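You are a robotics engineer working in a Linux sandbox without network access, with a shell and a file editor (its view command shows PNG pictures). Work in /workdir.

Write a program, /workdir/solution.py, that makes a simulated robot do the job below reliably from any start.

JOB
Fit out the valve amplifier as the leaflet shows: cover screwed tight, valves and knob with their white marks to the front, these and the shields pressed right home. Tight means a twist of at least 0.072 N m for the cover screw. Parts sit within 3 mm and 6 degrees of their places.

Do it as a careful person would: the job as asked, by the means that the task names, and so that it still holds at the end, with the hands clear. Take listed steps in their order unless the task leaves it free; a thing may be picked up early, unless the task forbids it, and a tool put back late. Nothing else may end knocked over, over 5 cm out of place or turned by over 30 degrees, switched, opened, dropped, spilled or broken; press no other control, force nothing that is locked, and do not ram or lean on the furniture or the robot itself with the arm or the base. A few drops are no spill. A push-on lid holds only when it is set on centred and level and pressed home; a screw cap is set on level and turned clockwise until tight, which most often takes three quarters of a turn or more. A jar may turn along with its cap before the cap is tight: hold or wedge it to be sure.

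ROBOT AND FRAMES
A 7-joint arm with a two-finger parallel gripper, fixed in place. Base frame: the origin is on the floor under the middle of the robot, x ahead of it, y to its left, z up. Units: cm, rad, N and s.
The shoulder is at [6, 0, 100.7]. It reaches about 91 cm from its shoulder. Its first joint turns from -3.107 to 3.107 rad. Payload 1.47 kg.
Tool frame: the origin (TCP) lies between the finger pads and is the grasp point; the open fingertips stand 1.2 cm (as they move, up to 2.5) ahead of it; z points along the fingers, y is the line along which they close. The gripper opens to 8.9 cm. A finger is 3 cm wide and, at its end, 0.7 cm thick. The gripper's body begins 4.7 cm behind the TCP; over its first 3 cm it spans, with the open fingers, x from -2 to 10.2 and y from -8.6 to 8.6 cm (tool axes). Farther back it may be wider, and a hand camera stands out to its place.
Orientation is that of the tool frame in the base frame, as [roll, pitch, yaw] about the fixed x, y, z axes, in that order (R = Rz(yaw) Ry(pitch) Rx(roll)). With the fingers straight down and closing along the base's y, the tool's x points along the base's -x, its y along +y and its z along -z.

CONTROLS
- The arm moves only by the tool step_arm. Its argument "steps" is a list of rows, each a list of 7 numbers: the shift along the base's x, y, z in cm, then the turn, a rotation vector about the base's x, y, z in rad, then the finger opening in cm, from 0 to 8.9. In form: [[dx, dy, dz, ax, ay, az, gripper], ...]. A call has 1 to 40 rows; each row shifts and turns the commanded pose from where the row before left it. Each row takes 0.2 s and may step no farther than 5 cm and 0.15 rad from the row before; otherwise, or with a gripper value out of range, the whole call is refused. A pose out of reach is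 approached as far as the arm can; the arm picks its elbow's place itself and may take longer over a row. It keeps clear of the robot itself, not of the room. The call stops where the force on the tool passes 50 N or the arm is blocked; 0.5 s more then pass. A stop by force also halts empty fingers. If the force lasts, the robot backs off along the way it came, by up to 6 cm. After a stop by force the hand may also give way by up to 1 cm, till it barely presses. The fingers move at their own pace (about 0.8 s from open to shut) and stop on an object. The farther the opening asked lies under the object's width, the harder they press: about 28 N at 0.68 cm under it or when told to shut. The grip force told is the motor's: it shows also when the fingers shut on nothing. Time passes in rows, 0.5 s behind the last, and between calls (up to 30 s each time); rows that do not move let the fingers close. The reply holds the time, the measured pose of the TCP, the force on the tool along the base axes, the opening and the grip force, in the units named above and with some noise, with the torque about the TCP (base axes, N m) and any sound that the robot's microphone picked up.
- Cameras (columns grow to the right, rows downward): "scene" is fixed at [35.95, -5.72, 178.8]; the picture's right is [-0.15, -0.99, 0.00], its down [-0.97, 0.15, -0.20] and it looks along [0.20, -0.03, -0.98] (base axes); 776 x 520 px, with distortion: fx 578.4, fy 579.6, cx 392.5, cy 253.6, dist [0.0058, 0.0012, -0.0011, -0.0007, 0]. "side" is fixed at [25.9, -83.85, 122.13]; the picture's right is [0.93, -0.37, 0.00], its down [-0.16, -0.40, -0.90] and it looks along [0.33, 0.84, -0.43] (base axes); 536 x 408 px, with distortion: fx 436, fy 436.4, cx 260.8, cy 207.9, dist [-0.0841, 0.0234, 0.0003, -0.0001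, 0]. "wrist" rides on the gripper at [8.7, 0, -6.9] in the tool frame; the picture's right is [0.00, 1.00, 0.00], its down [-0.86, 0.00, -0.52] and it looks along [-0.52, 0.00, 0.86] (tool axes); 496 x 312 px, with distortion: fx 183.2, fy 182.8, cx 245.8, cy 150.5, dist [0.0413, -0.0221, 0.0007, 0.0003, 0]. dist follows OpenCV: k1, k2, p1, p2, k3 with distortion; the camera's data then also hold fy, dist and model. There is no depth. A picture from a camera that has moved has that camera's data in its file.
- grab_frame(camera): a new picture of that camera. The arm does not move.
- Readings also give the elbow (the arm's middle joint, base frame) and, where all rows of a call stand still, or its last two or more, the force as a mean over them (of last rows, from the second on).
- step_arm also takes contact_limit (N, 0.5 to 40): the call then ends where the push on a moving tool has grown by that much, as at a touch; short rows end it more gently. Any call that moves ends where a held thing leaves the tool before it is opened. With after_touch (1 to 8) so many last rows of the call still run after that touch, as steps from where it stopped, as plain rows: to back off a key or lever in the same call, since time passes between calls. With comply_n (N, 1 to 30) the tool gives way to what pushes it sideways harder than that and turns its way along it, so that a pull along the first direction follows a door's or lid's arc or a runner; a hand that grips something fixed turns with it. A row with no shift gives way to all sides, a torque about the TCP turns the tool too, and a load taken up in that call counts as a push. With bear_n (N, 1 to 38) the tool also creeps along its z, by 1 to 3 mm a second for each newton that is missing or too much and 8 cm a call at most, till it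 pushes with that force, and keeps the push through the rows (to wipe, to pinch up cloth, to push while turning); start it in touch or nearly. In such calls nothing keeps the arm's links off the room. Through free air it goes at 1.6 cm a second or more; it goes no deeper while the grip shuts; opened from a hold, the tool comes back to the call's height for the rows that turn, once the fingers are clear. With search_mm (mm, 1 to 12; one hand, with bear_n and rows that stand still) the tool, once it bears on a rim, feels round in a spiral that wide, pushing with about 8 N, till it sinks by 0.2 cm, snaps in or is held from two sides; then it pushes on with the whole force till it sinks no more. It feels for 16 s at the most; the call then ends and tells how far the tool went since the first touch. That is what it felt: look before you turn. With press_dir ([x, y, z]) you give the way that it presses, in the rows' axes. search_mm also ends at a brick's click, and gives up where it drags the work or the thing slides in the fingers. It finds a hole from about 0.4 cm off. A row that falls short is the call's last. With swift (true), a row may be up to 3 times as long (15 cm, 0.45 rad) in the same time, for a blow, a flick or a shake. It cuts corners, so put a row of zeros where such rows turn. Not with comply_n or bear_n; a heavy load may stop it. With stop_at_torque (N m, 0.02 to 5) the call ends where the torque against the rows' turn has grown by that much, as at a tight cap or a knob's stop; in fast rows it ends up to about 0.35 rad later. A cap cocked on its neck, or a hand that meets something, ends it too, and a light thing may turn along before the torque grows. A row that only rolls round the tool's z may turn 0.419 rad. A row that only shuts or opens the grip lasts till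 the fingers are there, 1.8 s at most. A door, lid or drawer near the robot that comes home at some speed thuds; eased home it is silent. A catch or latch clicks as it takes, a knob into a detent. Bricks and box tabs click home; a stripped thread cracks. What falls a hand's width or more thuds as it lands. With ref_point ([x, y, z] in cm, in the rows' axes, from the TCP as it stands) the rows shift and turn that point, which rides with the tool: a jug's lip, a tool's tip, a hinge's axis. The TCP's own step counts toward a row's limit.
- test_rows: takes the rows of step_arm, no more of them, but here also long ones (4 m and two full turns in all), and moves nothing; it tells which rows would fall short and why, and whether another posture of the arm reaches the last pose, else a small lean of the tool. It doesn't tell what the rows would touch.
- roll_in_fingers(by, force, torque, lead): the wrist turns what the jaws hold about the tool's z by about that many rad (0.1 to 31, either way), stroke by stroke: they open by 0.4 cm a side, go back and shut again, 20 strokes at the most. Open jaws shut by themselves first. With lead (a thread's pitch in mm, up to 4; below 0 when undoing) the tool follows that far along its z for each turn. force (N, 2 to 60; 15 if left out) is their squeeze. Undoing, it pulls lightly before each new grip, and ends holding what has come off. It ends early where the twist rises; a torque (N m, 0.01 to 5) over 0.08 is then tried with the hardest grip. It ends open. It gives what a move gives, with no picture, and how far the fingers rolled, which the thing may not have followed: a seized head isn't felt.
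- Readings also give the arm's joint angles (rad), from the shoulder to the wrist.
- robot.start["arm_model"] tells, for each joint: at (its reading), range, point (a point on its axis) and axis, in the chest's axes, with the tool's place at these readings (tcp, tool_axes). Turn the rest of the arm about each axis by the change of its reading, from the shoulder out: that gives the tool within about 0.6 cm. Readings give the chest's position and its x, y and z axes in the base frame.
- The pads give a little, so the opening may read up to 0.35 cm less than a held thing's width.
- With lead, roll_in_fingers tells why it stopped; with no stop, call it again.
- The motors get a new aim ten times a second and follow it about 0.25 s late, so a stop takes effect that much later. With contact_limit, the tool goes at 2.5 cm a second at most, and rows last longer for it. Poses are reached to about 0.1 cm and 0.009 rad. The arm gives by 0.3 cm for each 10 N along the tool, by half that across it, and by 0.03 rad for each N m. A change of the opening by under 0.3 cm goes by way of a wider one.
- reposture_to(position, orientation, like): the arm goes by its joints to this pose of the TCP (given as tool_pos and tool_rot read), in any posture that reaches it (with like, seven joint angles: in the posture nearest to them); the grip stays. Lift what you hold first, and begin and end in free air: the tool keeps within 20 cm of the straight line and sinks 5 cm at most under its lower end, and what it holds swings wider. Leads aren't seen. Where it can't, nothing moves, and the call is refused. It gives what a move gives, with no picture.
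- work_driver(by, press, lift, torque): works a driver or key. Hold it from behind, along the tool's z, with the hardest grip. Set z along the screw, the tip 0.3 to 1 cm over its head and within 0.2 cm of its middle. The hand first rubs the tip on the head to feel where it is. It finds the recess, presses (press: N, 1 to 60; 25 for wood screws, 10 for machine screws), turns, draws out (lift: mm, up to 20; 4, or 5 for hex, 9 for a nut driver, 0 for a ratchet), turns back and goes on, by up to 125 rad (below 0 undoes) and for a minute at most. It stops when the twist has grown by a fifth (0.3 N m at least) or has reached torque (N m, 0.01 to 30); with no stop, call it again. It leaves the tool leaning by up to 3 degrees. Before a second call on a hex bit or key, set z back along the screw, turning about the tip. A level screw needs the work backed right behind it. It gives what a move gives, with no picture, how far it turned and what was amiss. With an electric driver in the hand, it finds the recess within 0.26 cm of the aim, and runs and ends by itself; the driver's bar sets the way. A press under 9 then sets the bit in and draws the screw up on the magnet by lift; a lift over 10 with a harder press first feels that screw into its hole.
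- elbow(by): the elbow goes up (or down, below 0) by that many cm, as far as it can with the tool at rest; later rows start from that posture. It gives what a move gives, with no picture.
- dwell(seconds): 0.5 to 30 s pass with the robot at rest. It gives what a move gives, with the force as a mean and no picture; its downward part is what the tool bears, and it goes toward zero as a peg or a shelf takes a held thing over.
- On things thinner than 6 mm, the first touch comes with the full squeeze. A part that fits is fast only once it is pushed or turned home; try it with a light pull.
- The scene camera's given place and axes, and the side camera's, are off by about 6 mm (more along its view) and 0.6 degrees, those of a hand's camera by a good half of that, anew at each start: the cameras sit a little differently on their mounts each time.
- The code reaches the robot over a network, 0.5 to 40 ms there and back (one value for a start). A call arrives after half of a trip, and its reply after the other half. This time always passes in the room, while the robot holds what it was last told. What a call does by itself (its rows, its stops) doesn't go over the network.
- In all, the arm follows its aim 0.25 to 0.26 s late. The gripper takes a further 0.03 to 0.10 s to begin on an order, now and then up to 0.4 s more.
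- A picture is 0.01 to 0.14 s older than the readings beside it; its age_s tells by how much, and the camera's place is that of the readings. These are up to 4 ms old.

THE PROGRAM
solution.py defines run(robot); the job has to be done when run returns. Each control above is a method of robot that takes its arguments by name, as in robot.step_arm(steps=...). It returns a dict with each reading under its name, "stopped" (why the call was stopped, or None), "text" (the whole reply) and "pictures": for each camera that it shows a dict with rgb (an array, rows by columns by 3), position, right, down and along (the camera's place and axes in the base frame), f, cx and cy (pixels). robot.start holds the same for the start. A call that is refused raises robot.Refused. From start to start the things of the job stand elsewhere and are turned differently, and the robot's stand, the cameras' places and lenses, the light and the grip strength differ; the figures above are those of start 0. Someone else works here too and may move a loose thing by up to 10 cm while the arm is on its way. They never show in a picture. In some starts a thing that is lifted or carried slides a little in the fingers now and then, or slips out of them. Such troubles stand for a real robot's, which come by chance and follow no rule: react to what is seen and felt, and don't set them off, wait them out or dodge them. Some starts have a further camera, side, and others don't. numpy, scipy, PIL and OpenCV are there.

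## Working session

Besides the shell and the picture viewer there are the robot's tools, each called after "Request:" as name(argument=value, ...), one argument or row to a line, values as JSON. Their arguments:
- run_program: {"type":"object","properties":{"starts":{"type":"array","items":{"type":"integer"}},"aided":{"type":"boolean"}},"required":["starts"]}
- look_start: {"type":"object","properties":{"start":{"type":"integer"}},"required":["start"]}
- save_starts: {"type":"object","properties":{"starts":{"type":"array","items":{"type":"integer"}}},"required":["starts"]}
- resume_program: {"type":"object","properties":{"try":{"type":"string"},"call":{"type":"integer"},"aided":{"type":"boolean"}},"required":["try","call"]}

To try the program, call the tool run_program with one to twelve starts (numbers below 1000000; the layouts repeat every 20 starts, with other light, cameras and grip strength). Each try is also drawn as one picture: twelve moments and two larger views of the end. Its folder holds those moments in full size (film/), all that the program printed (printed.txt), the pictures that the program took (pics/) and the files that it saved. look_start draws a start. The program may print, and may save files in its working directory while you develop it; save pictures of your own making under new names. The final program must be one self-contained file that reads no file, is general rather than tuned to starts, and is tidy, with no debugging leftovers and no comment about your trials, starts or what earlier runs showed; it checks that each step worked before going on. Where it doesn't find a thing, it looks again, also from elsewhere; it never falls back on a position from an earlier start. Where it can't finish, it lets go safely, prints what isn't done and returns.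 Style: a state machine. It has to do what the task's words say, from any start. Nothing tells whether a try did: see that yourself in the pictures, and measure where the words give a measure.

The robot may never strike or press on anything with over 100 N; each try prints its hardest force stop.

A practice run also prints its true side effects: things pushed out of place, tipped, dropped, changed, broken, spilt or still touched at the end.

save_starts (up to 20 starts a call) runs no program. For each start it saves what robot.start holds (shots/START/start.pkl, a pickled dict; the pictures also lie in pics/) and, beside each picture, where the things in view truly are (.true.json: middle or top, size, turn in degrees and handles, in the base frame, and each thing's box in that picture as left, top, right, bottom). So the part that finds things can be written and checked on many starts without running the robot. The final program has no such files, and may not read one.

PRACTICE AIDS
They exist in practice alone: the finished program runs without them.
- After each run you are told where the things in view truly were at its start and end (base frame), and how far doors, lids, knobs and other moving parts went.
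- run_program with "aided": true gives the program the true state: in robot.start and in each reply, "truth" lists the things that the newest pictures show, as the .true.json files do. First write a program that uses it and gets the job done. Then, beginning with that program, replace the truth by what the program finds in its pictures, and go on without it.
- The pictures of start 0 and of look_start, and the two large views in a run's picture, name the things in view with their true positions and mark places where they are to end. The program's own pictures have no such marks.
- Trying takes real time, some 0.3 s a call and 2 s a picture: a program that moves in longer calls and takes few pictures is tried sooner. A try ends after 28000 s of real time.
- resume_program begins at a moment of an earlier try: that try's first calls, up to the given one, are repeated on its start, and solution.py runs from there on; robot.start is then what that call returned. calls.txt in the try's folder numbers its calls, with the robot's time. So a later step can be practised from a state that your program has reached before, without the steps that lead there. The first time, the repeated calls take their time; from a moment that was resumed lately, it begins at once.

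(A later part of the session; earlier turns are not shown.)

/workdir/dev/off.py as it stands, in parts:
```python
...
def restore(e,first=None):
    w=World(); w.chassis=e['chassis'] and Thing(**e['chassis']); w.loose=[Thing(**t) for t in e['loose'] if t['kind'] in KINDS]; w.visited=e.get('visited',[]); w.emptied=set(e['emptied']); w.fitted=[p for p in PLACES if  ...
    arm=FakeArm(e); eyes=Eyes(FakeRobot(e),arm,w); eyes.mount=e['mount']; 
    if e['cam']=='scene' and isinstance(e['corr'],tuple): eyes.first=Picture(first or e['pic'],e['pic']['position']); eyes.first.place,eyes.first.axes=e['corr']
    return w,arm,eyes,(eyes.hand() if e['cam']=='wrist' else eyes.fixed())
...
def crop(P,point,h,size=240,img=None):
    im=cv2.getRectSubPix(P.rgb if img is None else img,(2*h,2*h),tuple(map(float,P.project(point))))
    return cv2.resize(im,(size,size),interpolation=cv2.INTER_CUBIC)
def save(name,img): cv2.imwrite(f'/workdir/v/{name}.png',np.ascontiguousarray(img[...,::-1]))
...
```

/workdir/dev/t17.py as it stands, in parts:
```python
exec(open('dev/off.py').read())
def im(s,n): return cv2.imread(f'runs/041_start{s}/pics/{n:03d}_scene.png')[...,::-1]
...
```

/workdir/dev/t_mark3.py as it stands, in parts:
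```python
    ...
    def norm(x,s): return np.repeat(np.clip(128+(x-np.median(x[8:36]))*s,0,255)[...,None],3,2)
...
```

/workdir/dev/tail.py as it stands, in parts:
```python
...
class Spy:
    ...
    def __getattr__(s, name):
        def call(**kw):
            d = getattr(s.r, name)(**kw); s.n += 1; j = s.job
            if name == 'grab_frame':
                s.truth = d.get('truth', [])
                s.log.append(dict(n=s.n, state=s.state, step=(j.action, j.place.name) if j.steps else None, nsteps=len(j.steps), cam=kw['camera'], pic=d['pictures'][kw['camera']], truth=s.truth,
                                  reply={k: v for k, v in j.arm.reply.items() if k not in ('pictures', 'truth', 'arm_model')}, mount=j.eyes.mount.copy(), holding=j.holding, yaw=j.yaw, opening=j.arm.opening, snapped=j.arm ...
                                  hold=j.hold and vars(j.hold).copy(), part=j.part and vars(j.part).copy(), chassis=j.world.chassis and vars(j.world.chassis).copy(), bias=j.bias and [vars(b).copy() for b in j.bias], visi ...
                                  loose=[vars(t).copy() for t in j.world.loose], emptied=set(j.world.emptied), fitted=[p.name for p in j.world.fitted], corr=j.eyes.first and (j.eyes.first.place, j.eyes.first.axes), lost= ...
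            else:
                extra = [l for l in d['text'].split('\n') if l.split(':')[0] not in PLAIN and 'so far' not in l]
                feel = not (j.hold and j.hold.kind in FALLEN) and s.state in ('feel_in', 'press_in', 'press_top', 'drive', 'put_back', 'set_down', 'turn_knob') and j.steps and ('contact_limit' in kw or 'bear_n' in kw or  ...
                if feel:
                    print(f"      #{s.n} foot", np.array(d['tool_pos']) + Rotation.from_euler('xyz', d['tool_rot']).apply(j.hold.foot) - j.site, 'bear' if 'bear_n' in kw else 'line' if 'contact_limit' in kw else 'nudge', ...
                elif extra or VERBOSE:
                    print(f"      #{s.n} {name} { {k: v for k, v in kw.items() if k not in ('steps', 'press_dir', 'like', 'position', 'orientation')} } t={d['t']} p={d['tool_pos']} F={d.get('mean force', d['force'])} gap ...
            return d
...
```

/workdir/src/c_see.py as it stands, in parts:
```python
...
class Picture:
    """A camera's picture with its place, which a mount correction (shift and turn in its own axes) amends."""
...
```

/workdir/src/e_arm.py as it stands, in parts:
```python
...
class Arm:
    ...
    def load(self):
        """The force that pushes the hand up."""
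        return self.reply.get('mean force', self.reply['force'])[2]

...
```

Request:
run_program(
  starts=[170,173,176],
  aided=true,
)

```text
start 170: the program crashed; ended at 1450 s after 731 calls; force stops 0; side effects: triode shield on the floor; picture: runs/043_start170/film.png
truly, at the start (base frame, cm): amplifier chassis middle [63.8, -8.0, 78.5], turned -90.0 degrees; transformer cover middle [64.4, -31.6, 75.6], turned 88.0 degrees; volume knob middle [71.4, -32.1, 73.9], turned -8.0 degrees; rectifier valve middle [73.9, 13.9, 79.5], turned -166.0 degrees; driver valve middle [65.3, 25.0, 78.6], turned 134.0 degrees; driver valve middle [66.4, 16.8, 78.6], turned -151.0 degrees; power valve middle [72.7, 22.1, 80.4], turned 119.0 degrees; power valve middle [80.2, 19.2, 80.4], turned 174.0 degrees; valve shield middle [54.9, -30.7, 77.1], turned 170.0 degrees; valve shield middle [55.6, -38.3, 77.1], turned -141.0 degrees
truly, at the end (base frame, cm): amplifier chassis middle [63.8, -8.0, 78.5], turned -90.0 degrees; transformer cover middle [64.1, -36.6, 75.6], turned 75.0 degrees; volume knob middle [71.3, -32.0, 74.3], turned 116.0 degrees; rectifier valve middle [73.9, 13.9, 79.5], turned -166.0 degrees; driver valve middle [65.3, 25.0, 78.6], turned 134.0 degrees; driver valve middle [66.4, 16.8, 78.6], turned -151.0 degrees; power valve middle [72.7, 22.1, 80.4], turned 119.0 degrees; power valve middle [80.2, 19.2, 80.4], turned 174.0 degrees; valve shield middle [57.8, -14.8, 82.9], turned 97.0 degrees; valve shield middle [1.8, -30.4, 2.1], turned 77.0 degrees; foil bag middle [3.6, -48.9, 75.3], turned -153.0 degrees
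truly, parts that move: way bar (green end pushed in: it drives in; red: o slides from -5 (shut) to 5 (open) mm: 5 at the start, 5 to 5 on the way, 5 at the end; electric cross screwdriver shaft turns from 0 (shut) to 360 (open) degrees: -0 at the start, -0 to -0 on the way, -0 at the end
approach: the cover no longer stands as it did
carry: the cover is not in the fingers
inspect: the lost cover is not found
locate: no cover is found
inspect: the lost cover is not found
locate: no cover is found
inspect: the lost cover is not found
locate: no cover is found
inspect: the lost cover is not found
locate: no cover is found
SKIPPED cover
grasp: the hand touched something on its way to the knob
carry: the knob is not in the fingers
grasp: the hand touched something on its way to the knob
grasp: the hand touched something on its way to the lying knob
grasp: the hand touched something on its way to the lying knob
grasp: the hand touched something on its way to the lying knob
grasp: the hand touched something on its way to the lying knob
grasp: the hand touched something on its way to the lying knob
SKIPPED knob
carry: the shield is not in the fingers
inspect: the lost shield is not found
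locate: no shield is found
locate: no shield is found
locate: no shield is found
grasp: the hand touched something on its way to the lying shield
grasp: the hand touched something on its way to the lying shield
inspect: the lost shield is not found
locate: no shield is found
inspect: the lost shield is not found
locate: no shield is found
grasp: the hand touched something on its way to the lying shield
SKIPPED left shield
The amplifier is fitted out.
Traceback (most recent call last):
  File "solution.py", line 2324, in run
    pickle.dump(dict(log=spy.log, start={k: v for k, v in spy.start.items()}), open('log.pkl', 'wb'))
    ~~~~~~~~~~~^^^^^^^^^^^^^^^^^^^^^^^^^^^^^^^^^^^^^^^^^^^^^^^^^^^^^^^^^^^^^^^^^^^^^^^^^^^^^^^^^^^^^^
AttributeError: Can't get local object 'Spy.__getattr__.<locals>.call'

start 173: the program crashed; ended at 762 s after 402 calls; force stops 0; side effects: none; picture: runs/043_start173/film.png
truly, at the start (base frame, cm): amplifier chassis middle [32.4, -29.6, 78.5], turned -135.0 degrees; transformer cover middle [14.2, -51.5, 75.6], turned -132.0 degrees; cover screw middle [19.4, -57.1, 75.6], turned 143.0 degrees; cover screw middle [17.2, -60.0, 75.6], turned 143.0 degrees; volume knob middle [25.9, -50.6, 73.9], turned -27.0 degrees; rectifier valve middle [49.7, -18.7, 79.5], turned 170.0 degrees; driver valve middle [46.2, -5.2, 78.6], turned 110.0 degrees; driver valve middle [44.0, -13.1, 78.6], turned -175.0 degrees; power valve middle [51.9, -10.8, 80.4], turned 95.0 degrees; power valve middle [57.6, -16.4, 80.4], turned 150.0 degrees; valve shield middle [12.8, -36.6, 77.1], turned 139.0 degrees; valve shield middle [6.8, -44.3, 77.1], turned 123.0 degrees; electric cross screwdriver middle [27.0, -64.2, 88.9], turned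 -130.0 degrees; way bar (green end pushed in: it drives in; red: o middle [26.6, -63.9, 83.8], slid to 0.5 (shut -0.5, open 0.5); cover screw block middle [18.3, -58.5, 74.2], turned -127.0 degrees; electric cross screwdriver shaft middle [27.1, -64.3, 78.5], turned to -0.0 degrees (shut 0.0, open 360.0)
truly, at the end (base frame, cm): amplifier chassis middle [32.4, -29.6, 78.5], turned -135.0 degrees; transformer cover middle [37.0, -34.2, 81.4], turned -135.0 degrees; volume knob middle [34.4, -49.7, 74.3], turned 131.0 degrees; rectifier valve middle [49.7, -18.7, 79.5], turned 170.0 degrees; driver valve middle [46.2, -5.2, 78.6], turned 110.0 degrees; driver valve middle [44.0, -13.1, 78.6], turned -175.0 degrees; power valve middle [51.9, -10.8, 80.4], turned 95.0 degrees; power valve middle [57.6, -16.4, 80.4], turned 150.0 degrees; valve shield middle [33.0, -20.5, 82.9], turned -174.0 degrees; valve shield middle [23.3, -30.1, 82.9], turned -166.0 degrees; valve rack middle [49.4, -13.3, 74.3], turned -135.0 degrees; woofer screw middle [60.4, 0.6, 75.6], turned 135.0 degrees; cross screwdriver middle [57.3, 7.8, 74.5], turned -135.0 degrees; electric cross screwdriver middle [71.6, -3.0, 88.9], turned -135.0 degrees; way bar (green end pushed in: it drives in; red: o middle [71.2, -2.6, 83.8], slid to 0.5 (shut -0.5, open 0.5); woofer screw block middle [64.2, 4.4, 74.2], turned -135.0 degrees
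truly, parts that move: way bar (green end pushed in: it drives in; red: o slides from -5 (shut) to 5 (open) mm: 5 at the start, 5 to 5 on the way, 5 at the end; electric cross screwdriver shaft turns from 0 (shut) to 360 (open) degrees: -0 at the start, -24.4 to -0 on the way, -24.4 at the end
carry: the cover is not in the fingers
carry: the knob is not in the fingers
inspect: the hand has no room at the lying knob
inspect: the hand has no room at the lying knob
grasp: the hand touched something on its way to the lying knob
inspect: the hand has no room at the lying knob
grasp: the lying knob is not in the fingers
grasp: the hand touched something on its way to the knob
inspect: the hand has no room at the lying knob
grasp: the hand touched something on its way to the lying knob
inspect: the hand has no room at the lying knob
SKIPPED knob
carry: the shield is not in the fingers
carry: the shield is not in the fingers
The amplifier is fitted out.
Traceback (most recent call last):
  File "solution.py", line 2324, in run
    pickle.dump(dict(log=spy.log, start={k: v for k, v in spy.start.items()}), open('log.pkl', 'wb'))
    ~~~~~~~~~~~^^^^^^^^^^^^^^^^^^^^^^^^^^^^^^^^^^^^^^^^^^^^^^^^^^^^^^^^^^^^^^^^^^^^^^^^^^^^^^^^^^^^^^
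AttributeError: Can't get local object 'Spy.__getattr__.<locals>.call'

start 176: the program crashed; ended at 1089 s after 569 calls; force stops 1, the hardest at 50 N; side effects: none; picture: runs/043_start176/film.png
truly, at the start (base frame, cm): amplifier chassis middle [58.8, 2.0, 78.5], turned -90.0 degrees; transformer cover middle [61.3, -26.9, 75.6], turned -96.0 degrees; cover screw middle [68.6, -28.2, 75.6], turned -168.0 degrees; cover screw middle [69.3, -31.7, 75.6], turned -168.0 degrees; volume knob middle [71.6, -17.3, 73.9], turned 164.0 degrees; rectifier valve middle [65.0, 24.3, 79.5], turned -142.0 degrees; driver valve middle [52.6, 30.8, 78.6], turned 158.0 degrees; driver valve middle [57.0, 23.8, 78.6], turned -127.0 degrees; power valve middle [60.6, 31.2, 80.4], turned 143.0 degrees; power valve middle [68.6, 31.7, 80.4], turned -162.0 degrees; valve shield middle [49.9, -20.4, 77.1], turned -157.0 degrees; valve shield middle [53.9, -28.3, 77.1], turned -167.0 degrees; electric cross screwdriver middle [80.0, -18.8, 88.9], turned -102.0 degrees; way bar (green end pushed in: it drives in; red: o middle [79.5, -18.7, 83.8], slid to 0.5 (shut -0.5, open 0.5); valve rack middle [60.8, 27.6, 74.3], turned -87.0 degrees
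truly, at the end (base frame, cm): amplifier chassis middle [58.8, 2.0, 78.5], turned -90.0 degrees; transformer cover middle [65.4, -21.0, 76.9], turned -104.0 degrees; cover screw middle [68.6, -28.2, 75.6], turned -168.0 degrees; cover screw middle [69.3, -31.8, 75.6], turned -168.0 degrees; volume knob middle [71.6, -17.2, 73.9], turned 164.0 degrees; rectifier valve middle [65.0, 24.3, 79.5], turned -142.0 degrees; driver valve middle [52.6, 30.8, 78.6], turned 158.0 degrees; driver valve middle [57.0, 23.8, 78.6], turned -127.0 degrees; power valve middle [60.6, 31.2, 80.4], turned 143.0 degrees; power valve middle [68.6, 31.7, 80.4], turned -162.0 degrees; valve shield middle [52.1, 4.2, 80.8], turned -81.0 degrees; valve shield middle [52.8, -4.8, 82.9], turned 147.0 degrees
truly, parts that move: way bar (green end pushed in: it drives in; red: o slides from -5 (shut) to 5 (open) mm: 5 at the start, 5 to 5 on the way, 5 at the end; electric cross screwdriver shaft turns from 0 (shut) to 360 (open) degrees: -0 at the start, -0 to -0 on the way, -0 at the end
carry: the cover is not in the fingers
inspect: the lost cover is not found
locate: no cover is found
inspect: the lost cover is not found
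locate: no cover is found
inspect: the lost cover is not found
locate: no cover is found
inspect: the lost cover is not found
locate: no cover is found
grasp: the cover on its side is not in the fingers
SKIPPED cover
locate: the hand has no room at the knob
locate: the hand has no room at the knob
locate: the hand has no room at the knob
locate: the hand has no room at the knob
locate: the hand has no room at the knob
locate: the hand has no room at the knob
locate: the hand has no room at the knob
locate: the hand has no room at the knob
locate: the hand has no room at the knob
locate: the hand has no room at the knob
SKIPPED knob
carry: the shield is not in the fingers
carry: the shield is not in the fingers
inspect: the hand has no room at the lying shield
inspect: row 1 steps farther than a row can; nothing moved
inspect: the hand has no room at the lying shield
inspect: the hand has no room at the lying shield
inspect: the hand has no room at the lying shield
inspect: the hand has no room at the lying shield
inspect: the hand has no room at the lying shield
inspect: the hand has no room at the lying shield
inspect: the hand has no room at the lying shield
SKIPPED left shield
The amplifier is fitted out.
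Traceback (most recent call last):
  File "solution.py", line 2324, in run
    pickle.dump(dict(log=spy.log, start={k: v for k, v in spy.start.items()}), open('log.pkl', 'wb'))
    ~~~~~~~~~~~^^^^^^^^^^^^^^^^^^^^^^^^^^^^^^^^^^^^^^^^^^^^^^^^^^^^^^^^^^^^^^^^^^^^^^^^^^^^^^^^^^^^^^
AttributeError: Can't get local object 'Spy.__getattr__.<locals>.call'
```

```bash
cd /workdir; sed -i "s/spot=getattr(s, 'spot', None)/spot=vars(s).get('spot')/" dev/tail.py; for s in 170 173 176; do echo == $s; grep -E "INSPECT|SEEK|^[a-z]|tumble|stopped|hold " runs/043_start$s/trace.txt | cut -c1-200 | awk '/SEEK/{n++} {print}' | head -48; done
```

```text
== 170
   hold [-1.47  0.    4.41] lean -7.0 spin -180.0
approach: the cover no longer stands as it did
   hold [3.  0.  4.2] lean 0.0 spin -180.0
   hold [3.   0.   4.26] lean 0.0 spin -180.0
carry: the cover is not in the fingers
  SEEK lost [ 61.57 -24.74  90.94] spots [array([ 53.62, -33.  ,  72.96]), array([ 59.19, -32.55,  72.96]), array([ 68.44, -37.47,  72.96]), array([ 61.57, -24.74,  72.96])] true [[63.5, -34.8, 77.2]]
  INSPECT spot [ 53.62 -33.    72.96] 7.0 -> cover on its side [ 46.87 -38.75  72.96] yaw -101 s=6.1 err [-16.63  -3.95  -1.44] tilt 99 yaw 124.0 cpu 4.0
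  INSPECT spot [ 59.19 -32.55  72.96] 7.0 -> cover on its side [ 63.79 -34.4   72.96] yaw 129 s=7.7 err [ 0.29  0.4  -1.44] tilt 99 yaw 124.0 cpu 4.4
  INSPECT spot [ 68.44 -37.47  72.96] 7.0 -> cover on its side [ 63.34 -34.97  72.96] yaw 121 s=15.0 err [-0.16 -0.17 -1.44] tilt 99 yaw 124.0 cpu 3.8
  INSPECT spot [ 61.57 -24.74  72.96] 14.0 -> cover on its side [ 63.32 -34.59  72.96] yaw 123 s=19.2 err [-0.18  0.21 -1.44] tilt 99 yaw 124.0 cpu 14.5
inspect: the lost cover is not found
locate: no cover is found
  SEEK lost [70.37 -7.99 78.76] spots [array([ 53.35, -32.91,  72.96]), array([ 58.91, -32.89,  72.96]), array([ 68.53, -37.65,  72.96]), array([70.37, -7.99, 83.76])] true [[63.5, -34.8, 77.2]]
  INSPECT spot [ 53.35 -32.91  72.96] 7.0 -> cover on end [ 58.85 -28.01  72.96] yaw 122 s=1.9 err [-4.65  6.79  0.76] tilt 99 yaw 124.0 cpu 4.1
  INSPECT spot [ 58.91 -32.89  72.96] 7.0 -> cover on its side [ 63.81 -34.39  72.96] yaw 130 s=7.5 err [ 0.31  0.41 -1.44] tilt 99 yaw 124.0 cpu 4.1
  INSPECT spot [ 68.53 -37.65  72.96] 7.0 -> cover on its side [ 63.78 -35.55  72.96] yaw 123 s=10.0 err [ 0.28 -0.75 -1.44] tilt 99 yaw 124.0 cpu 4.1
  INSPECT spot [70.37 -7.99 83.76] 14.0 -> upturned cover [70.97  0.76 78.76] yaw 88 s=9.0 err [ 7.47 35.56  4.16] tilt 99 yaw 124.0 cpu 12.5
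inspect: the lost cover is not found
locate: no cover is found
  SEEK lost [70.37 -7.99 78.76] spots [array([ 53.26, -32.73,  72.96]), array([ 58.82, -32.71,  72.96]), array([ 68.53, -37.65,  72.96]), array([70.37, -7.99, 83.76])] true [[63.5, -34.8, 77.2]]
  INSPECT spot [ 53.26 -32.73  72.96] 7.0 -> cover on its side [ 46.66 -34.38  72.96] yaw 90 s=4.3 err [-16.84   0.42  -1.44] tilt 99 yaw 124.0 cpu 4.1
  INSPECT spot [ 58.82 -32.71  72.96] 7.0 -> cover on its side [ 63.07 -34.46  72.96] yaw 120 s=9.3 err [-0.43  0.34 -1.44] tilt 99 yaw 124.0 cpu 4.1
  INSPECT spot [ 68.53 -37.65  72.96] 7.0 -> cover on its side [ 63.18 -34.7   72.96] yaw 123 s=6.9 err [-0.32  0.1  -1.44] tilt 99 yaw 124.0 cpu 4.1
  INSPECT spot [70.37 -7.99 83.76] 14.0 -> cover on end [74.77 -5.49 72.96] yaw 22 s=10.7 err [11.27 29.31  0.76] tilt 99 yaw 124.0 cpu 12.7
inspect: the lost cover is not found
locate: no cover is found
  SEEK lost [70.37 -7.99 78.76] spots [array([ 53.26, -32.73,  72.96]), array([ 58.82, -32.71,  72.96]), array([ 68.53, -37.65,  72.96]), array([70.37, -7.99, 83.76])] true [[63.5, -34.8, 77.2]]
  INSPECT spot [ 53.26 -32.73  72.96] 7.0 -> cover on end [ 45.66 -38.88  72.96] yaw 89 s=7.9 err [-17.84  -4.08   0.76] tilt 99 yaw 124.0 cpu 3.8
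  INSPECT spot [ 58.82 -32.71  72.96] 7.0 -> cover on its side [ 63.72 -34.36  72.96] yaw 127 s=11.0 err [ 0.22  0.44 -1.44] tilt 99 yaw 124.0 cpu 4.1
  INSPECT spot [ 68.53 -37.65  72.96] 7.0 -> cover on its side [ 63.03 -34.05  72.96] yaw 121 s=19.2 err [-0.47  0.75 -1.44] tilt 99 yaw 124.0 cpu 3.7
  INSPECT spot [70.37 -7.99 83.76] 14.0 -> cover on its side [73.22  3.16 78.76] yaw 177 s=12.1 err [ 9.72 37.96  4.36] tilt 99 yaw 124.0 cpu 11.7
inspect: the lost cover is not found
locate: no cover is found
   hold [-0.06  0.    3.03] lean 7.0 spin -80.0
      #193 step_arm {'contact_limit': 4.0} t=419.1 p=[70.99, -32.0, 76.78] F=[-0.2, 0.1, -0.7] gap=4.22 gf=0.1 ['stopped in row 18: the force on the tool changed by as much as was asked; the commanded
grasp: the hand touched something on its way to the knob
   hold [0.82 0.   3.14] lean 7.0 spin -100.0
   hold [0.78 0.   3.1 ] lean 7.0 spin -100.0
      #209 step_arm {} t=443.4 p=[62.42, -26.02, 85.71] F=[0.1, 0.2, -0.2] gap=1.77 gf=0.1 ['stopped in row 2: the held thing left the tool; the commanded pose is now the measured one']
carry: the knob is not in the fingers
  SEEK lost [ 62.42 -25.98  88.1 ] spots [array([ 68.16, -26.42,  72.96]), array([ 53.23, -33.39,  72.96]), array([ 64.38, -28.07,  72.96]), array([ 62.42, -25.98,  72.96])] true [[68.0, -25.6, 74.3]]
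  INSPECT spot [ 68.16 -26.42  72.96] 4.199999999999999 -> knob [ 67.86 -25.88  72.96] yaw -169 s=7.6 err [-0.14 -0.28 -0.44] tilt 86 yaw 167.0 cpu 1.5
   hold [-0.63  0.    3.66] lean -13.0 spin -50.0
      #230 step_arm {'contact_limit': 4.0} t=486.9 p=[66.57, -28.08, 80.79] F=[0.4, -0.7, 0.8] gap=4.25 gf=0.1 ['stopped in row 10: the force on the tool changed by as much as was asked; the commanded
grasp: the hand touched something on its way to the knob
  SEEK lost [ 67.86 -25.88  72.96] spots [array([ 68.36, -26.33,  72.96]), array([ 53.23, -33.39,  72.96]), array([ 64.57, -27.99,  72.96]), array([ 67.86, -25.88,  72.96])] true [[68.0, -25.6, 74.3]]
  INSPECT spot [ 68.36 -26.33  72.96] 4.199999999999999 -> upturned knob [ 68.01 -25.29  72.96] yaw 0 s=5.7 err [ 0.01  0.31 -0.44] tilt 86 yaw 167.0 cpu 0.6
  INSPECT spot [ 53.23 -33.39  72.96] 4.199999999999999 -> knob [ 53.99 -29.36  81.06] yaw 0 s=3.2 err [-14.01  -3.76   7.66] tilt 86 yaw 167.0 cpu 0.6
== 173
   hold [-1.   0.   4.2] lean 0.0 spin -180.0
   hold [-0.94  0.    4.17] lean 0.0 spin -180.0
carry: the cover is not in the fingers
  SEEK lost [ 16.28 -51.19  89.49] spots [array([  8.28, -51.1 ,  73.08]), array([  8.79, -56.49,  73.08]), array([ 10.1 , -45.92,  73.08]), array([ 16.28, -51.19,  73.08])] true [[8.8, -52.2, 75.6]]
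  INSPECT spot [  8.28 -51.1   73.08] 7.0 -> cover [  8.88 -52.2   73.08] yaw 97 s=42.3 err [ 0.08 -0.    0.08] tilt 0 yaw -82.0 cpu 4.1
   hold [-1.   0.   4.2] lean 0.0 spin -180.0
   hold [-0.91  0.    4.21] lean 0.0 spin -180.0
   hold [-0.97 -0.    4.15] lean 0.3 spin -180.0
      #51 foot [ 0.01 -0.03  0.08] line [-0.2, -0.6, -0.5] Mz=0.0 gap=5.61 ['stopped in row 6: the force on the tool ']
   hold [0.95 0.   2.92] lean -7.0 spin -150.0
   hold [0.97 0.   2.97] lean -7.0 spin -150.0
carry: the knob is not in the fingers
  SEEK lost [ 25.4  -50.98  84.38] spots [array([ 34.21, -49.71,  73.08]), array([ 34.9 , -53.09,  73.08]), array([ 33.52, -46.29,  73.08]), array([ 25.4 , -50.98,  73.08])] true [[34.5, -49.8, 74.4]]
  INSPECT spot [ 34.21 -49.71  73.08] 4.199999999999999 -> lying knob [ 34.76 -49.83  73.08] yaw 39 s=9.4 err [ 0.26 -0.03  0.03] tilt 89 yaw 129.0 cpu 0.8
inspect: the hand has no room at the lying knob
  SEEK lost [ 34.76 -49.83  73.08] spots [array([ 34.21, -49.71,  73.08]), array([ 35.9 , -52.75,  73.08]), array([ 33.93, -46.23,  73.08]), array([ 34.76, -49.83,  73.08])] true [[34.5, -49.8, 74.4]]
  INSPECT spot [ 34.21 -49.71  73.08] 4.199999999999999 -> lying knob [ 34.53 -49.88  73.08] yaw 40 s=11.5 err [ 0.03 -0.08  0.03] tilt 89 yaw 129.0 cpu 0.9
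inspect: the hand has no room at the lying knob
  SEEK lost [ 34.53 -49.88  73.08] spots [array([ 34.21, -49.71,  73.08]), array([ 35.9 , -52.75,  73.08]), array([ 33.93, -46.23,  73.08]), array([ 34.53, -49.88,  73.08])] true [[34.5, -49.8, 74.4]]
  INSPECT spot [ 34.21 -49.71  73.08] 4.199999999999999 -> lying knob [ 34.46 -49.78  73.08] yaw 36 s=8.9 err [-0.04  0.02  0.03] tilt 89 yaw 129.0 cpu 0.8
   hold [ 0.39 -0.    3.82] lean -40.0 spin 180.0
      #115 step_arm {'contact_limit': 4.0} t=225.6 p=[32.71, -50.98, 76.83] F=[0.2, -0.1, 1.3] gap=4.15 gf=0.0 ['stopped in row 17: the force on the tool changed by as much as was asked; the commanded
grasp: the hand touched something on its way to the lying knob
  SEEK lost [ 34.46 -49.78  73.08] spots [array([ 34.21, -49.71,  73.08]), array([ 35.9 , -52.75,  73.08]), array([ 37.77, -49.61,  73.08]), array([ 34.46, -49.78,  73.08])] true [[34.6, -49.9, 74.4]]
  INSPECT spot [ 34.21 -49.71  73.08] 4.199999999999999 -> lying knob [ 34.58 -49.78  73.08] yaw 32 s=11.7 err [-0.02  0.12  0.03] tilt 87 yaw 132.0 cpu 0.8
inspect: the hand has no room at the lying knob
  SEEK lost [ 34.58 -49.78  73.08] spots [array([ 34.21, -49.71,  73.08]), array([ 35.9 , -52.75,  73.08]), array([ 37.77, -49.61,  73.08]), array([ 34.58, -49.78,  73.08])] true [[34.6, -49.9, 74.4]]
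  INSPECT spot [ 34.21 -49.71  73.08] 4.199999999999999 -> lying knob [ 34.63 -49.83  73.08] yaw 26 s=12.0 err [0.03 0.07 0.03] tilt 87 yaw 132.0 cpu 0.9
   hold [0.28 0.   3.26] lean -20.0 spin 0.0
grasp: the lying knob is not in the fingers
  SEEK lost [ 34.63 -49.83  73.08] spots [array([ 34.21, -49.71,  73.08]), array([ 35.9 , -52.75,  73.08]), array([ 33.52, -46.29,  73.08]), array([ 34.63, -49.83,  73.08])] true [[34.4, -49.7, 74.3]]
  INSPECT spot [ 34.21 -49.71  73.08] 4.199999999999999 -> knob [ 34.39 -49.76  73.08] yaw -192 s=9.8 err [-0.01 -0.06 -0.32] tilt 86 yaw 131.0 cpu 1.7
   hold [-0.9   0.    3.15] lean 0.0 spin -120.0
      #164 step_arm {'contact_limit': 4.0} t=339.4 p=[34.7, -50.6, 77.62] F=[-0.3, 0.0, -1.4] gap=4.21 gf=0.0 ['stopped in row 17: the force on the tool changed by as much as was asked; the commanded 
grasp: the hand touched something on its way to the knob
  SEEK lost [ 34.39 -49.76  73.08] spots [array([ 34.21, -49.71,  73.08]), array([ 34.9 , -53.09,  73.08]), array([ 33.93, -46.23,  73.08]), array([ 34.39, -49.76,  73.08])] true [[34.4, -49.7, 74.3]]
  INSPECT spot [ 34.21 -49.71  73.08] 4.199999999999999 -> lying knob [ 34.46 -49.71  73.08] yaw 34 s=10.8 err [ 0.06 -0.01  0.13] tilt 86 yaw 131.0 cpu 0.9
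inspect: the hand has no room at the lying knob
  SEEK lost [ 34.46 -49.71  73.08] spots [array([ 34.21, -49.71,  73.08]), array([ 34.9 , -53.09,  73.08]), array([ 33.52, -46.29,  73.08]), array([ 34.46, -49.71,  73.08])] true [[34.4, -49.7, 74.3]]
  INSPECT spot [ 34.21 -49.71  73.08] 4.199999999999999 -> lying knob [ 34.46 -49.71  73.08] yaw 28 s=13.2 err [ 0.06 -0.01  0.13] tilt 86 yaw 131.0 cpu 1.0
   hold [0.28 0.   3.26] lean -20.0 spin 0.0
      #193 step_arm {'contact_limit': 4.0} t=398.4 p=[35.3, -49.37, 76.46] F=[0.7, -0.6, 0.9] gap=4.2 gf=0.5 ['stopped in row 17: the force on the tool changed by as much as was asked; the commanded p
grasp: the hand touched something on its way to the lying knob
  SEEK lost [ 34.46 -49.71  73.08] spots [array([ 34.21, -49.71,  73.08]), array([ 35.9 , -52.75,  73.08]), array([ 33.52, -46.29,  73.08]), array([ 34.46, -49.71,  73.08])] true [[34.4, -49.7, 74.3]]
  INSPECT spot [ 34.21 -49.71  73.08] 4.199999999999999 -> lying knob [ 34.39 -49.71  73.08] yaw 29 s=13.2 err [-0.01 -0.01  0.13] tilt 86 yaw 131.0 cpu 0.7
inspect: the hand has no room at the lying knob
   hold [0. 0. 7.] lean 0.0 spin 90.0
   hold [0.05 0.   6.99] lean 0.0 spin 90.0
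== 176
   hold [3.  0.  4.2] lean 0.0 spin -180.0
   hold [3.02 0.   4.29] lean 0.0 spin -180.0
carry: the cover is not in the fingers
  SEEK lost [ 62.29 -21.53  87.4 ] spots [array([ 70.35, -23.66,  73.05]), array([ 72.92, -18.94,  73.05]), array([ 75.05, -26.28,  73.05]), array([ 62.29, -21.53,  73.05])] true [[72.2, -20.6, 76.9]]
  INSPECT spot [ 70.35 -23.66  73.05] 7.0 -> cover on its side [ 72.75 -21.26  73.05] yaw 63 s=18.6 err [ 0.55 -0.66 -1.05] tilt 166 yaw -112.0 cpu 3.8
  INSPECT spot [ 72.92 -18.94  73.05] 7.0 -> upturned cover [ 72.02 -20.94  73.05] yaw -110 s=11.9 err [-0.18 -0.34 -1.25] tilt 166 yaw -112.0 cpu 4.2
  INSPECT spot [ 75.05 -26.28  73.05] 7.0 -> upturned cover [ 71.9  -21.03  73.05] yaw 71 s=11.2 err [-0.3  -0.43 -1.25] tilt 166 yaw -112.0 cpu 3.7
  INSPECT spot [ 62.29 -21.53  73.05] 14.0 -> upturned cover [ 72.64 -20.78  73.05] yaw 68 s=10.9 err [ 0.44 -0.18 -1.25] tilt 166 yaw -112.0 cpu 13.6
inspect: the lost cover is not found
locate: no cover is found
  SEEK lost [65.42  2.01 78.85] spots [array([ 70.71, -23.16,  73.05]), array([ 72.72, -16.7 ,  74.85]), array([ 75.69, -21.32,  80.05]), array([65.42,  2.01, 83.85])] true [[72.2, -20.6, 76.9]]
  INSPECT spot [ 70.71 -23.16  73.05] 7.0 -> upturned cover [ 72.36 -21.06  73.05] yaw 68 s=13.0 err [ 0.16 -0.46 -1.25] tilt 166 yaw -112.0 cpu 3.9
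  INSPECT spot [ 72.72 -16.7   74.85] 7.0 -> cover on its side [ 72.57 -20.85  73.05] yaw 69 s=18.6 err [ 0.37 -0.25 -1.05] tilt 166 yaw -112.0 cpu 4.2
  INSPECT spot [ 75.69 -21.32  80.05] 7.0 -> cover on its side [ 71.54 -20.82  73.05] yaw -111 s=13.4 err [-0.66 -0.22 -1.05] tilt 166 yaw -112.0 cpu 4.1
  INSPECT spot [65.42  2.01 83.85] 14.0 -> cover on its side [63.02 -9.84 78.85] yaw 8 s=11.1 err [-9.18 10.76  4.75] tilt 166 yaw -112.0 cpu 13.0
inspect: the lost cover is not found
locate: no cover is found
  SEEK lost [65.42  2.01 78.85] spots [array([ 70.71, -23.16,  73.05]), array([ 72.72, -16.7 ,  74.85]), array([ 75.76, -21.32,  80.05]), array([65.42,  2.01, 83.85])] true [[72.2, -20.6, 76.9]]
  INSPECT spot [ 70.71 -23.16  73.05] 7.0 -> cover on its side [ 72.01 -21.01  73.05] yaw 72 s=12.8 err [-0.19 -0.41 -1.05] tilt 166 yaw -112.0 cpu 3.9
  INSPECT spot [ 72.72 -16.7   74.85] 7.0 -> cover on its side [ 72.47 -21.2   73.05] yaw 69 s=14.1 err [ 0.27 -0.6  -1.05] tilt 166 yaw -112.0 cpu 3.8
  INSPECT spot [ 75.76 -21.32  80.05] 7.0 -> cover on its side [ 72.61 -21.12  73.05] yaw -113 s=15.1 err [ 0.41 -0.52 -1.05] tilt 166 yaw -112.0 cpu 3.5
  INSPECT spot [65.42  2.01 83.85] 14.0 -> cover on its side [66.12 -6.39 78.85] yaw 79 s=11.4 err [-6.08 14.21  4.75] tilt 166 yaw -112.0 cpu 12.5
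inspect: the lost cover is not found
locate: no cover is found
  SEEK lost [65.42  2.01 78.85] spots [array([ 70.41, -23.22,  73.05]), array([ 73.48, -16.31,  73.05]), array([ 75.72, -21.13,  73.05]), array([65.42,  2.01, 83.85])] true [[72.2, -20.6, 76.9]]
  INSPECT spot [ 70.41 -23.22  73.05] 7.0 -> cover on its side [ 72.26 -20.92  73.05] yaw 70 s=18.4 err [ 0.06 -0.32 -1.05] tilt 166 yaw -112.0 cpu 3.4
  INSPECT spot [ 73.48 -16.31  73.05] 7.0 -> cover on its side [ 72.38 -21.16  73.05] yaw 69 s=14.5 err [ 0.18 -0.56 -1.05] tilt 166 yaw -112.0 cpu 3.5
  INSPECT spot [ 75.72 -21.13  73.05] 7.0 -> cover on its side [ 72.57 -20.93  73.05] yaw 68 s=14.5 err [ 0.37 -0.33 -1.05] tilt 166 yaw -112.0 cpu 3.5
  INSPECT spot [65.42  2.01 83.85] 14.0 -> upturned cover [68.27 13.01 78.85] yaw -3 s=7.6 err [-3.93 33.61  4.55] tilt 166 yaw -112.0 cpu 11.0
inspect: the lost cover is not found
locate: no cover is found
  SEEK lost [65.42  2.01 78.85] spots [array([ 70.71, -23.16,  73.05]), array([ 72.72, -16.7 ,  74.85]), array([ 75.82, -21.33,  80.05]), array([65.42,  2.01, 83.85])] true [[72.2, -20.6, 76.9]]
  INSPECT spot [ 70.71 -23.16  73.05] 7.0 -> cover on its side [ 72.46 -20.91  73.05] yaw 70 s=14.2 err [ 0.26 -0.31 -1.05] tilt 166 yaw -112.0 cpu 3.2
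  INSPECT spot [ 72.72 -16.7   74.85] 7.0 -> cover on its side [ 72.57 -20.9   73.05] yaw 69 s=20.3 err [ 0.37 -0.3  -1.05] tilt 166 yaw -112.0 cpu 3.4
   hold [-1.53 -0.    6.85] lean -30.0 spin 180.0
grasp: the cover on its side is not in the fingers
locate: the hand has no room at the knob
locate: the hand has no room at the knob
locate: the hand has no room at the knob
locate: the hand has no room at the knob
locate: the hand has no room at the knob
locate: the hand has no room at the knob
locate: the hand has no room at the knob
locate: the hand has no room at the knob
locate: the hand has no room at the knob
locate: the hand has no room at the knob
   hold [0. 0. 7.] lean 0.0 spin 30.0
   hold [ 0.04 -0.    6.94] lean 0.0 spin 30.0
```

```bash
cd /workdir; cat > dev/t20.py <<'E'
# t20.py RUN:x,y,z:n[,n..] ... crops of the program's pictures round a point
exec(open('dev/off.py').read())
import json
rows=[]
for a in sys.argv[1:]:
    run,pt,ns=a.split(':'); pt=np.array(eval(pt),float); row=[]
    files=sorted(glob.glob(f'runs/{run}/pics/*.png')); lo,hi=map(int,ns.split('-'))
    for f in [f for f in files if lo<=int(os.path.basename(f)[:3])<=hi][:6]:
        d=json.load(open(f[:-4]+'.json')); d=d.get('camera',d) if 'position' not in d else d; d['rgb']=cv2.imread(f)[...,::-1]
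        P=Picture(d,d['position']); h=int(10*P.focal[0]/np.linalg.norm(P.place-pt)); im=crop(P,pt,h,260)
        im=np.clip(im*(100/max(np.median(im),40)),0,255).astype(np.uint8); cv2.putText(im,os.path.basename(f)[:-4],(2,12),0,0.4,(255,255,0)); row.append(im)
    rows.append(np.hstack(row+[0*row[0]]*(6-len(row))))
save('crops',np.vstack(rows))
E
grep -E "seek|inspect" runs/043_start173/trace.txt | head -6; grep -E "^#.*(seek|inspect)" runs/043_start170/trace.txt | sed -n '1,3p;21,23p'; grep -E "^#.*(seek|inspect)" runs/043_start176/trace.txt | head -3;  ls runs/043_start173/pics | head -40 | tr '\n' ' '
```

```text
#28 t=60.6 seek cover
#30 t=64.0 inspect cover
#76 t=145.8 seek knob
#78 t=149.2 inspect knob
inspect: the hand has no room at the lying knob
#89 t=169.3 seek knob
#34 t=69.5 seek cover
#36 t=73.4 inspect cover
#44 t=86.8 inspect cover
#216 t=454.6 seek knob
#219 t=459.7 inspect knob
#233 t=491.7 seek knob
#29 t=62.8 seek cover
#32 t=67.4 inspect cover
#40 t=82.8 inspect cover
000_scene.json 000_scene.png 000_side.json 000_side.png 000_wrist.json 000_wrist.png 002_scene.json 002_scene.png 005_wrist.json 005_wrist.png 007_wrist.json 007_wrist.png 010_wrist.json 010_wrist.png 014_wrist.json 014_wrist.png 017_wrist.json 017_wrist.png 022_wrist.json 022_wrist.png 038_scene.json 038_scene.png 040_wrist.json 040_wrist.png 043_wrist.json 043_wrist.png 045_wrist.json 045_wrist.png 048_wrist.json 048_wrist.png 055_wrist.json 055_wrist.png 059_wrist.json 059_wrist.png 070_wrist.json 070_wrist.png 073_wrist.json 073_wrist.png 076_wrist.json 076_wrist.png 
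```

```bash
cd /workdir; ls runs/043_start173/pics | grep scene.png | tr '\n' ' '; ls runs/043_start170/pics | grep scene.png | tr '\n' ' '; ls runs/043_start176/pics | grep scene.png | tr '\n' ' '; python3 -c "
import json; print(json.load(open('runs/043_start173/pics/040_wrist.json')))" | cut -c1-400
```

```text
000_scene.png 002_scene.png 038_scene.png 097_scene.png 112_scene.png 127_scene.png 146_scene.png 160_scene.png 182_scene.png 199_scene.png 213_scene.png 230_scene.png 258_scene.png 401_scene.png 000_scene.png 004_scene.png 046_scene.png 095_scene.png 140_scene.png 183_scene.png 255_scene.png 273_scene.png 308_scene.png 326_scene.png 344_scene.png 369_scene.png 394_scene.png 465_scene.png 503_scene.png 569_scene.png 599_scene.png 615_scene.png 632_scene.png 670_scene.png 699_scene.png 737_scene.png 765_scene.png 000_scene.png 004_scene.png 041_scene.png 089_scene.png 123_scene.png 164_scene.png 196_scene.png 236_scene.png 267_scene.png 307_scene.png 337_scene.png 374_scene.png 386_scene.png 403_scene.png 418_scene.png 442_scene.png 507_scene.png 520_scene.png 526_scene.png 539_scene.png 552_scene.png 564_scene.png 576_scene.png 588_scene.png 601_scene.png {'position': [-3.56, -36.63, 96.15], 'right': [0.7733, 0.634, -0.0029], 'down': [0.425, -0.515, 0.7445], 'along': [0.4704, -0.577, -0.6677], 'f': 183.2, 'cx': 245.8, 'cy': 150.5, 'fy': 182.8, 'dist': [0.0413, -0.0221, 0.0007, 0.0003, 0], 'model': 'radial', 'age_s': 0.056}
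```

```bash
cd /workdir; python3 dev/t20.py 043_start173:34.5,-49.8,74.4:97-112 043_start170:63.5,-34.8,77.2:46-62 043_start170:68,-25.6,74.3:255-273 043_start176:72.2,-20.6,76.9:41-56
```

```text
(no output)
```

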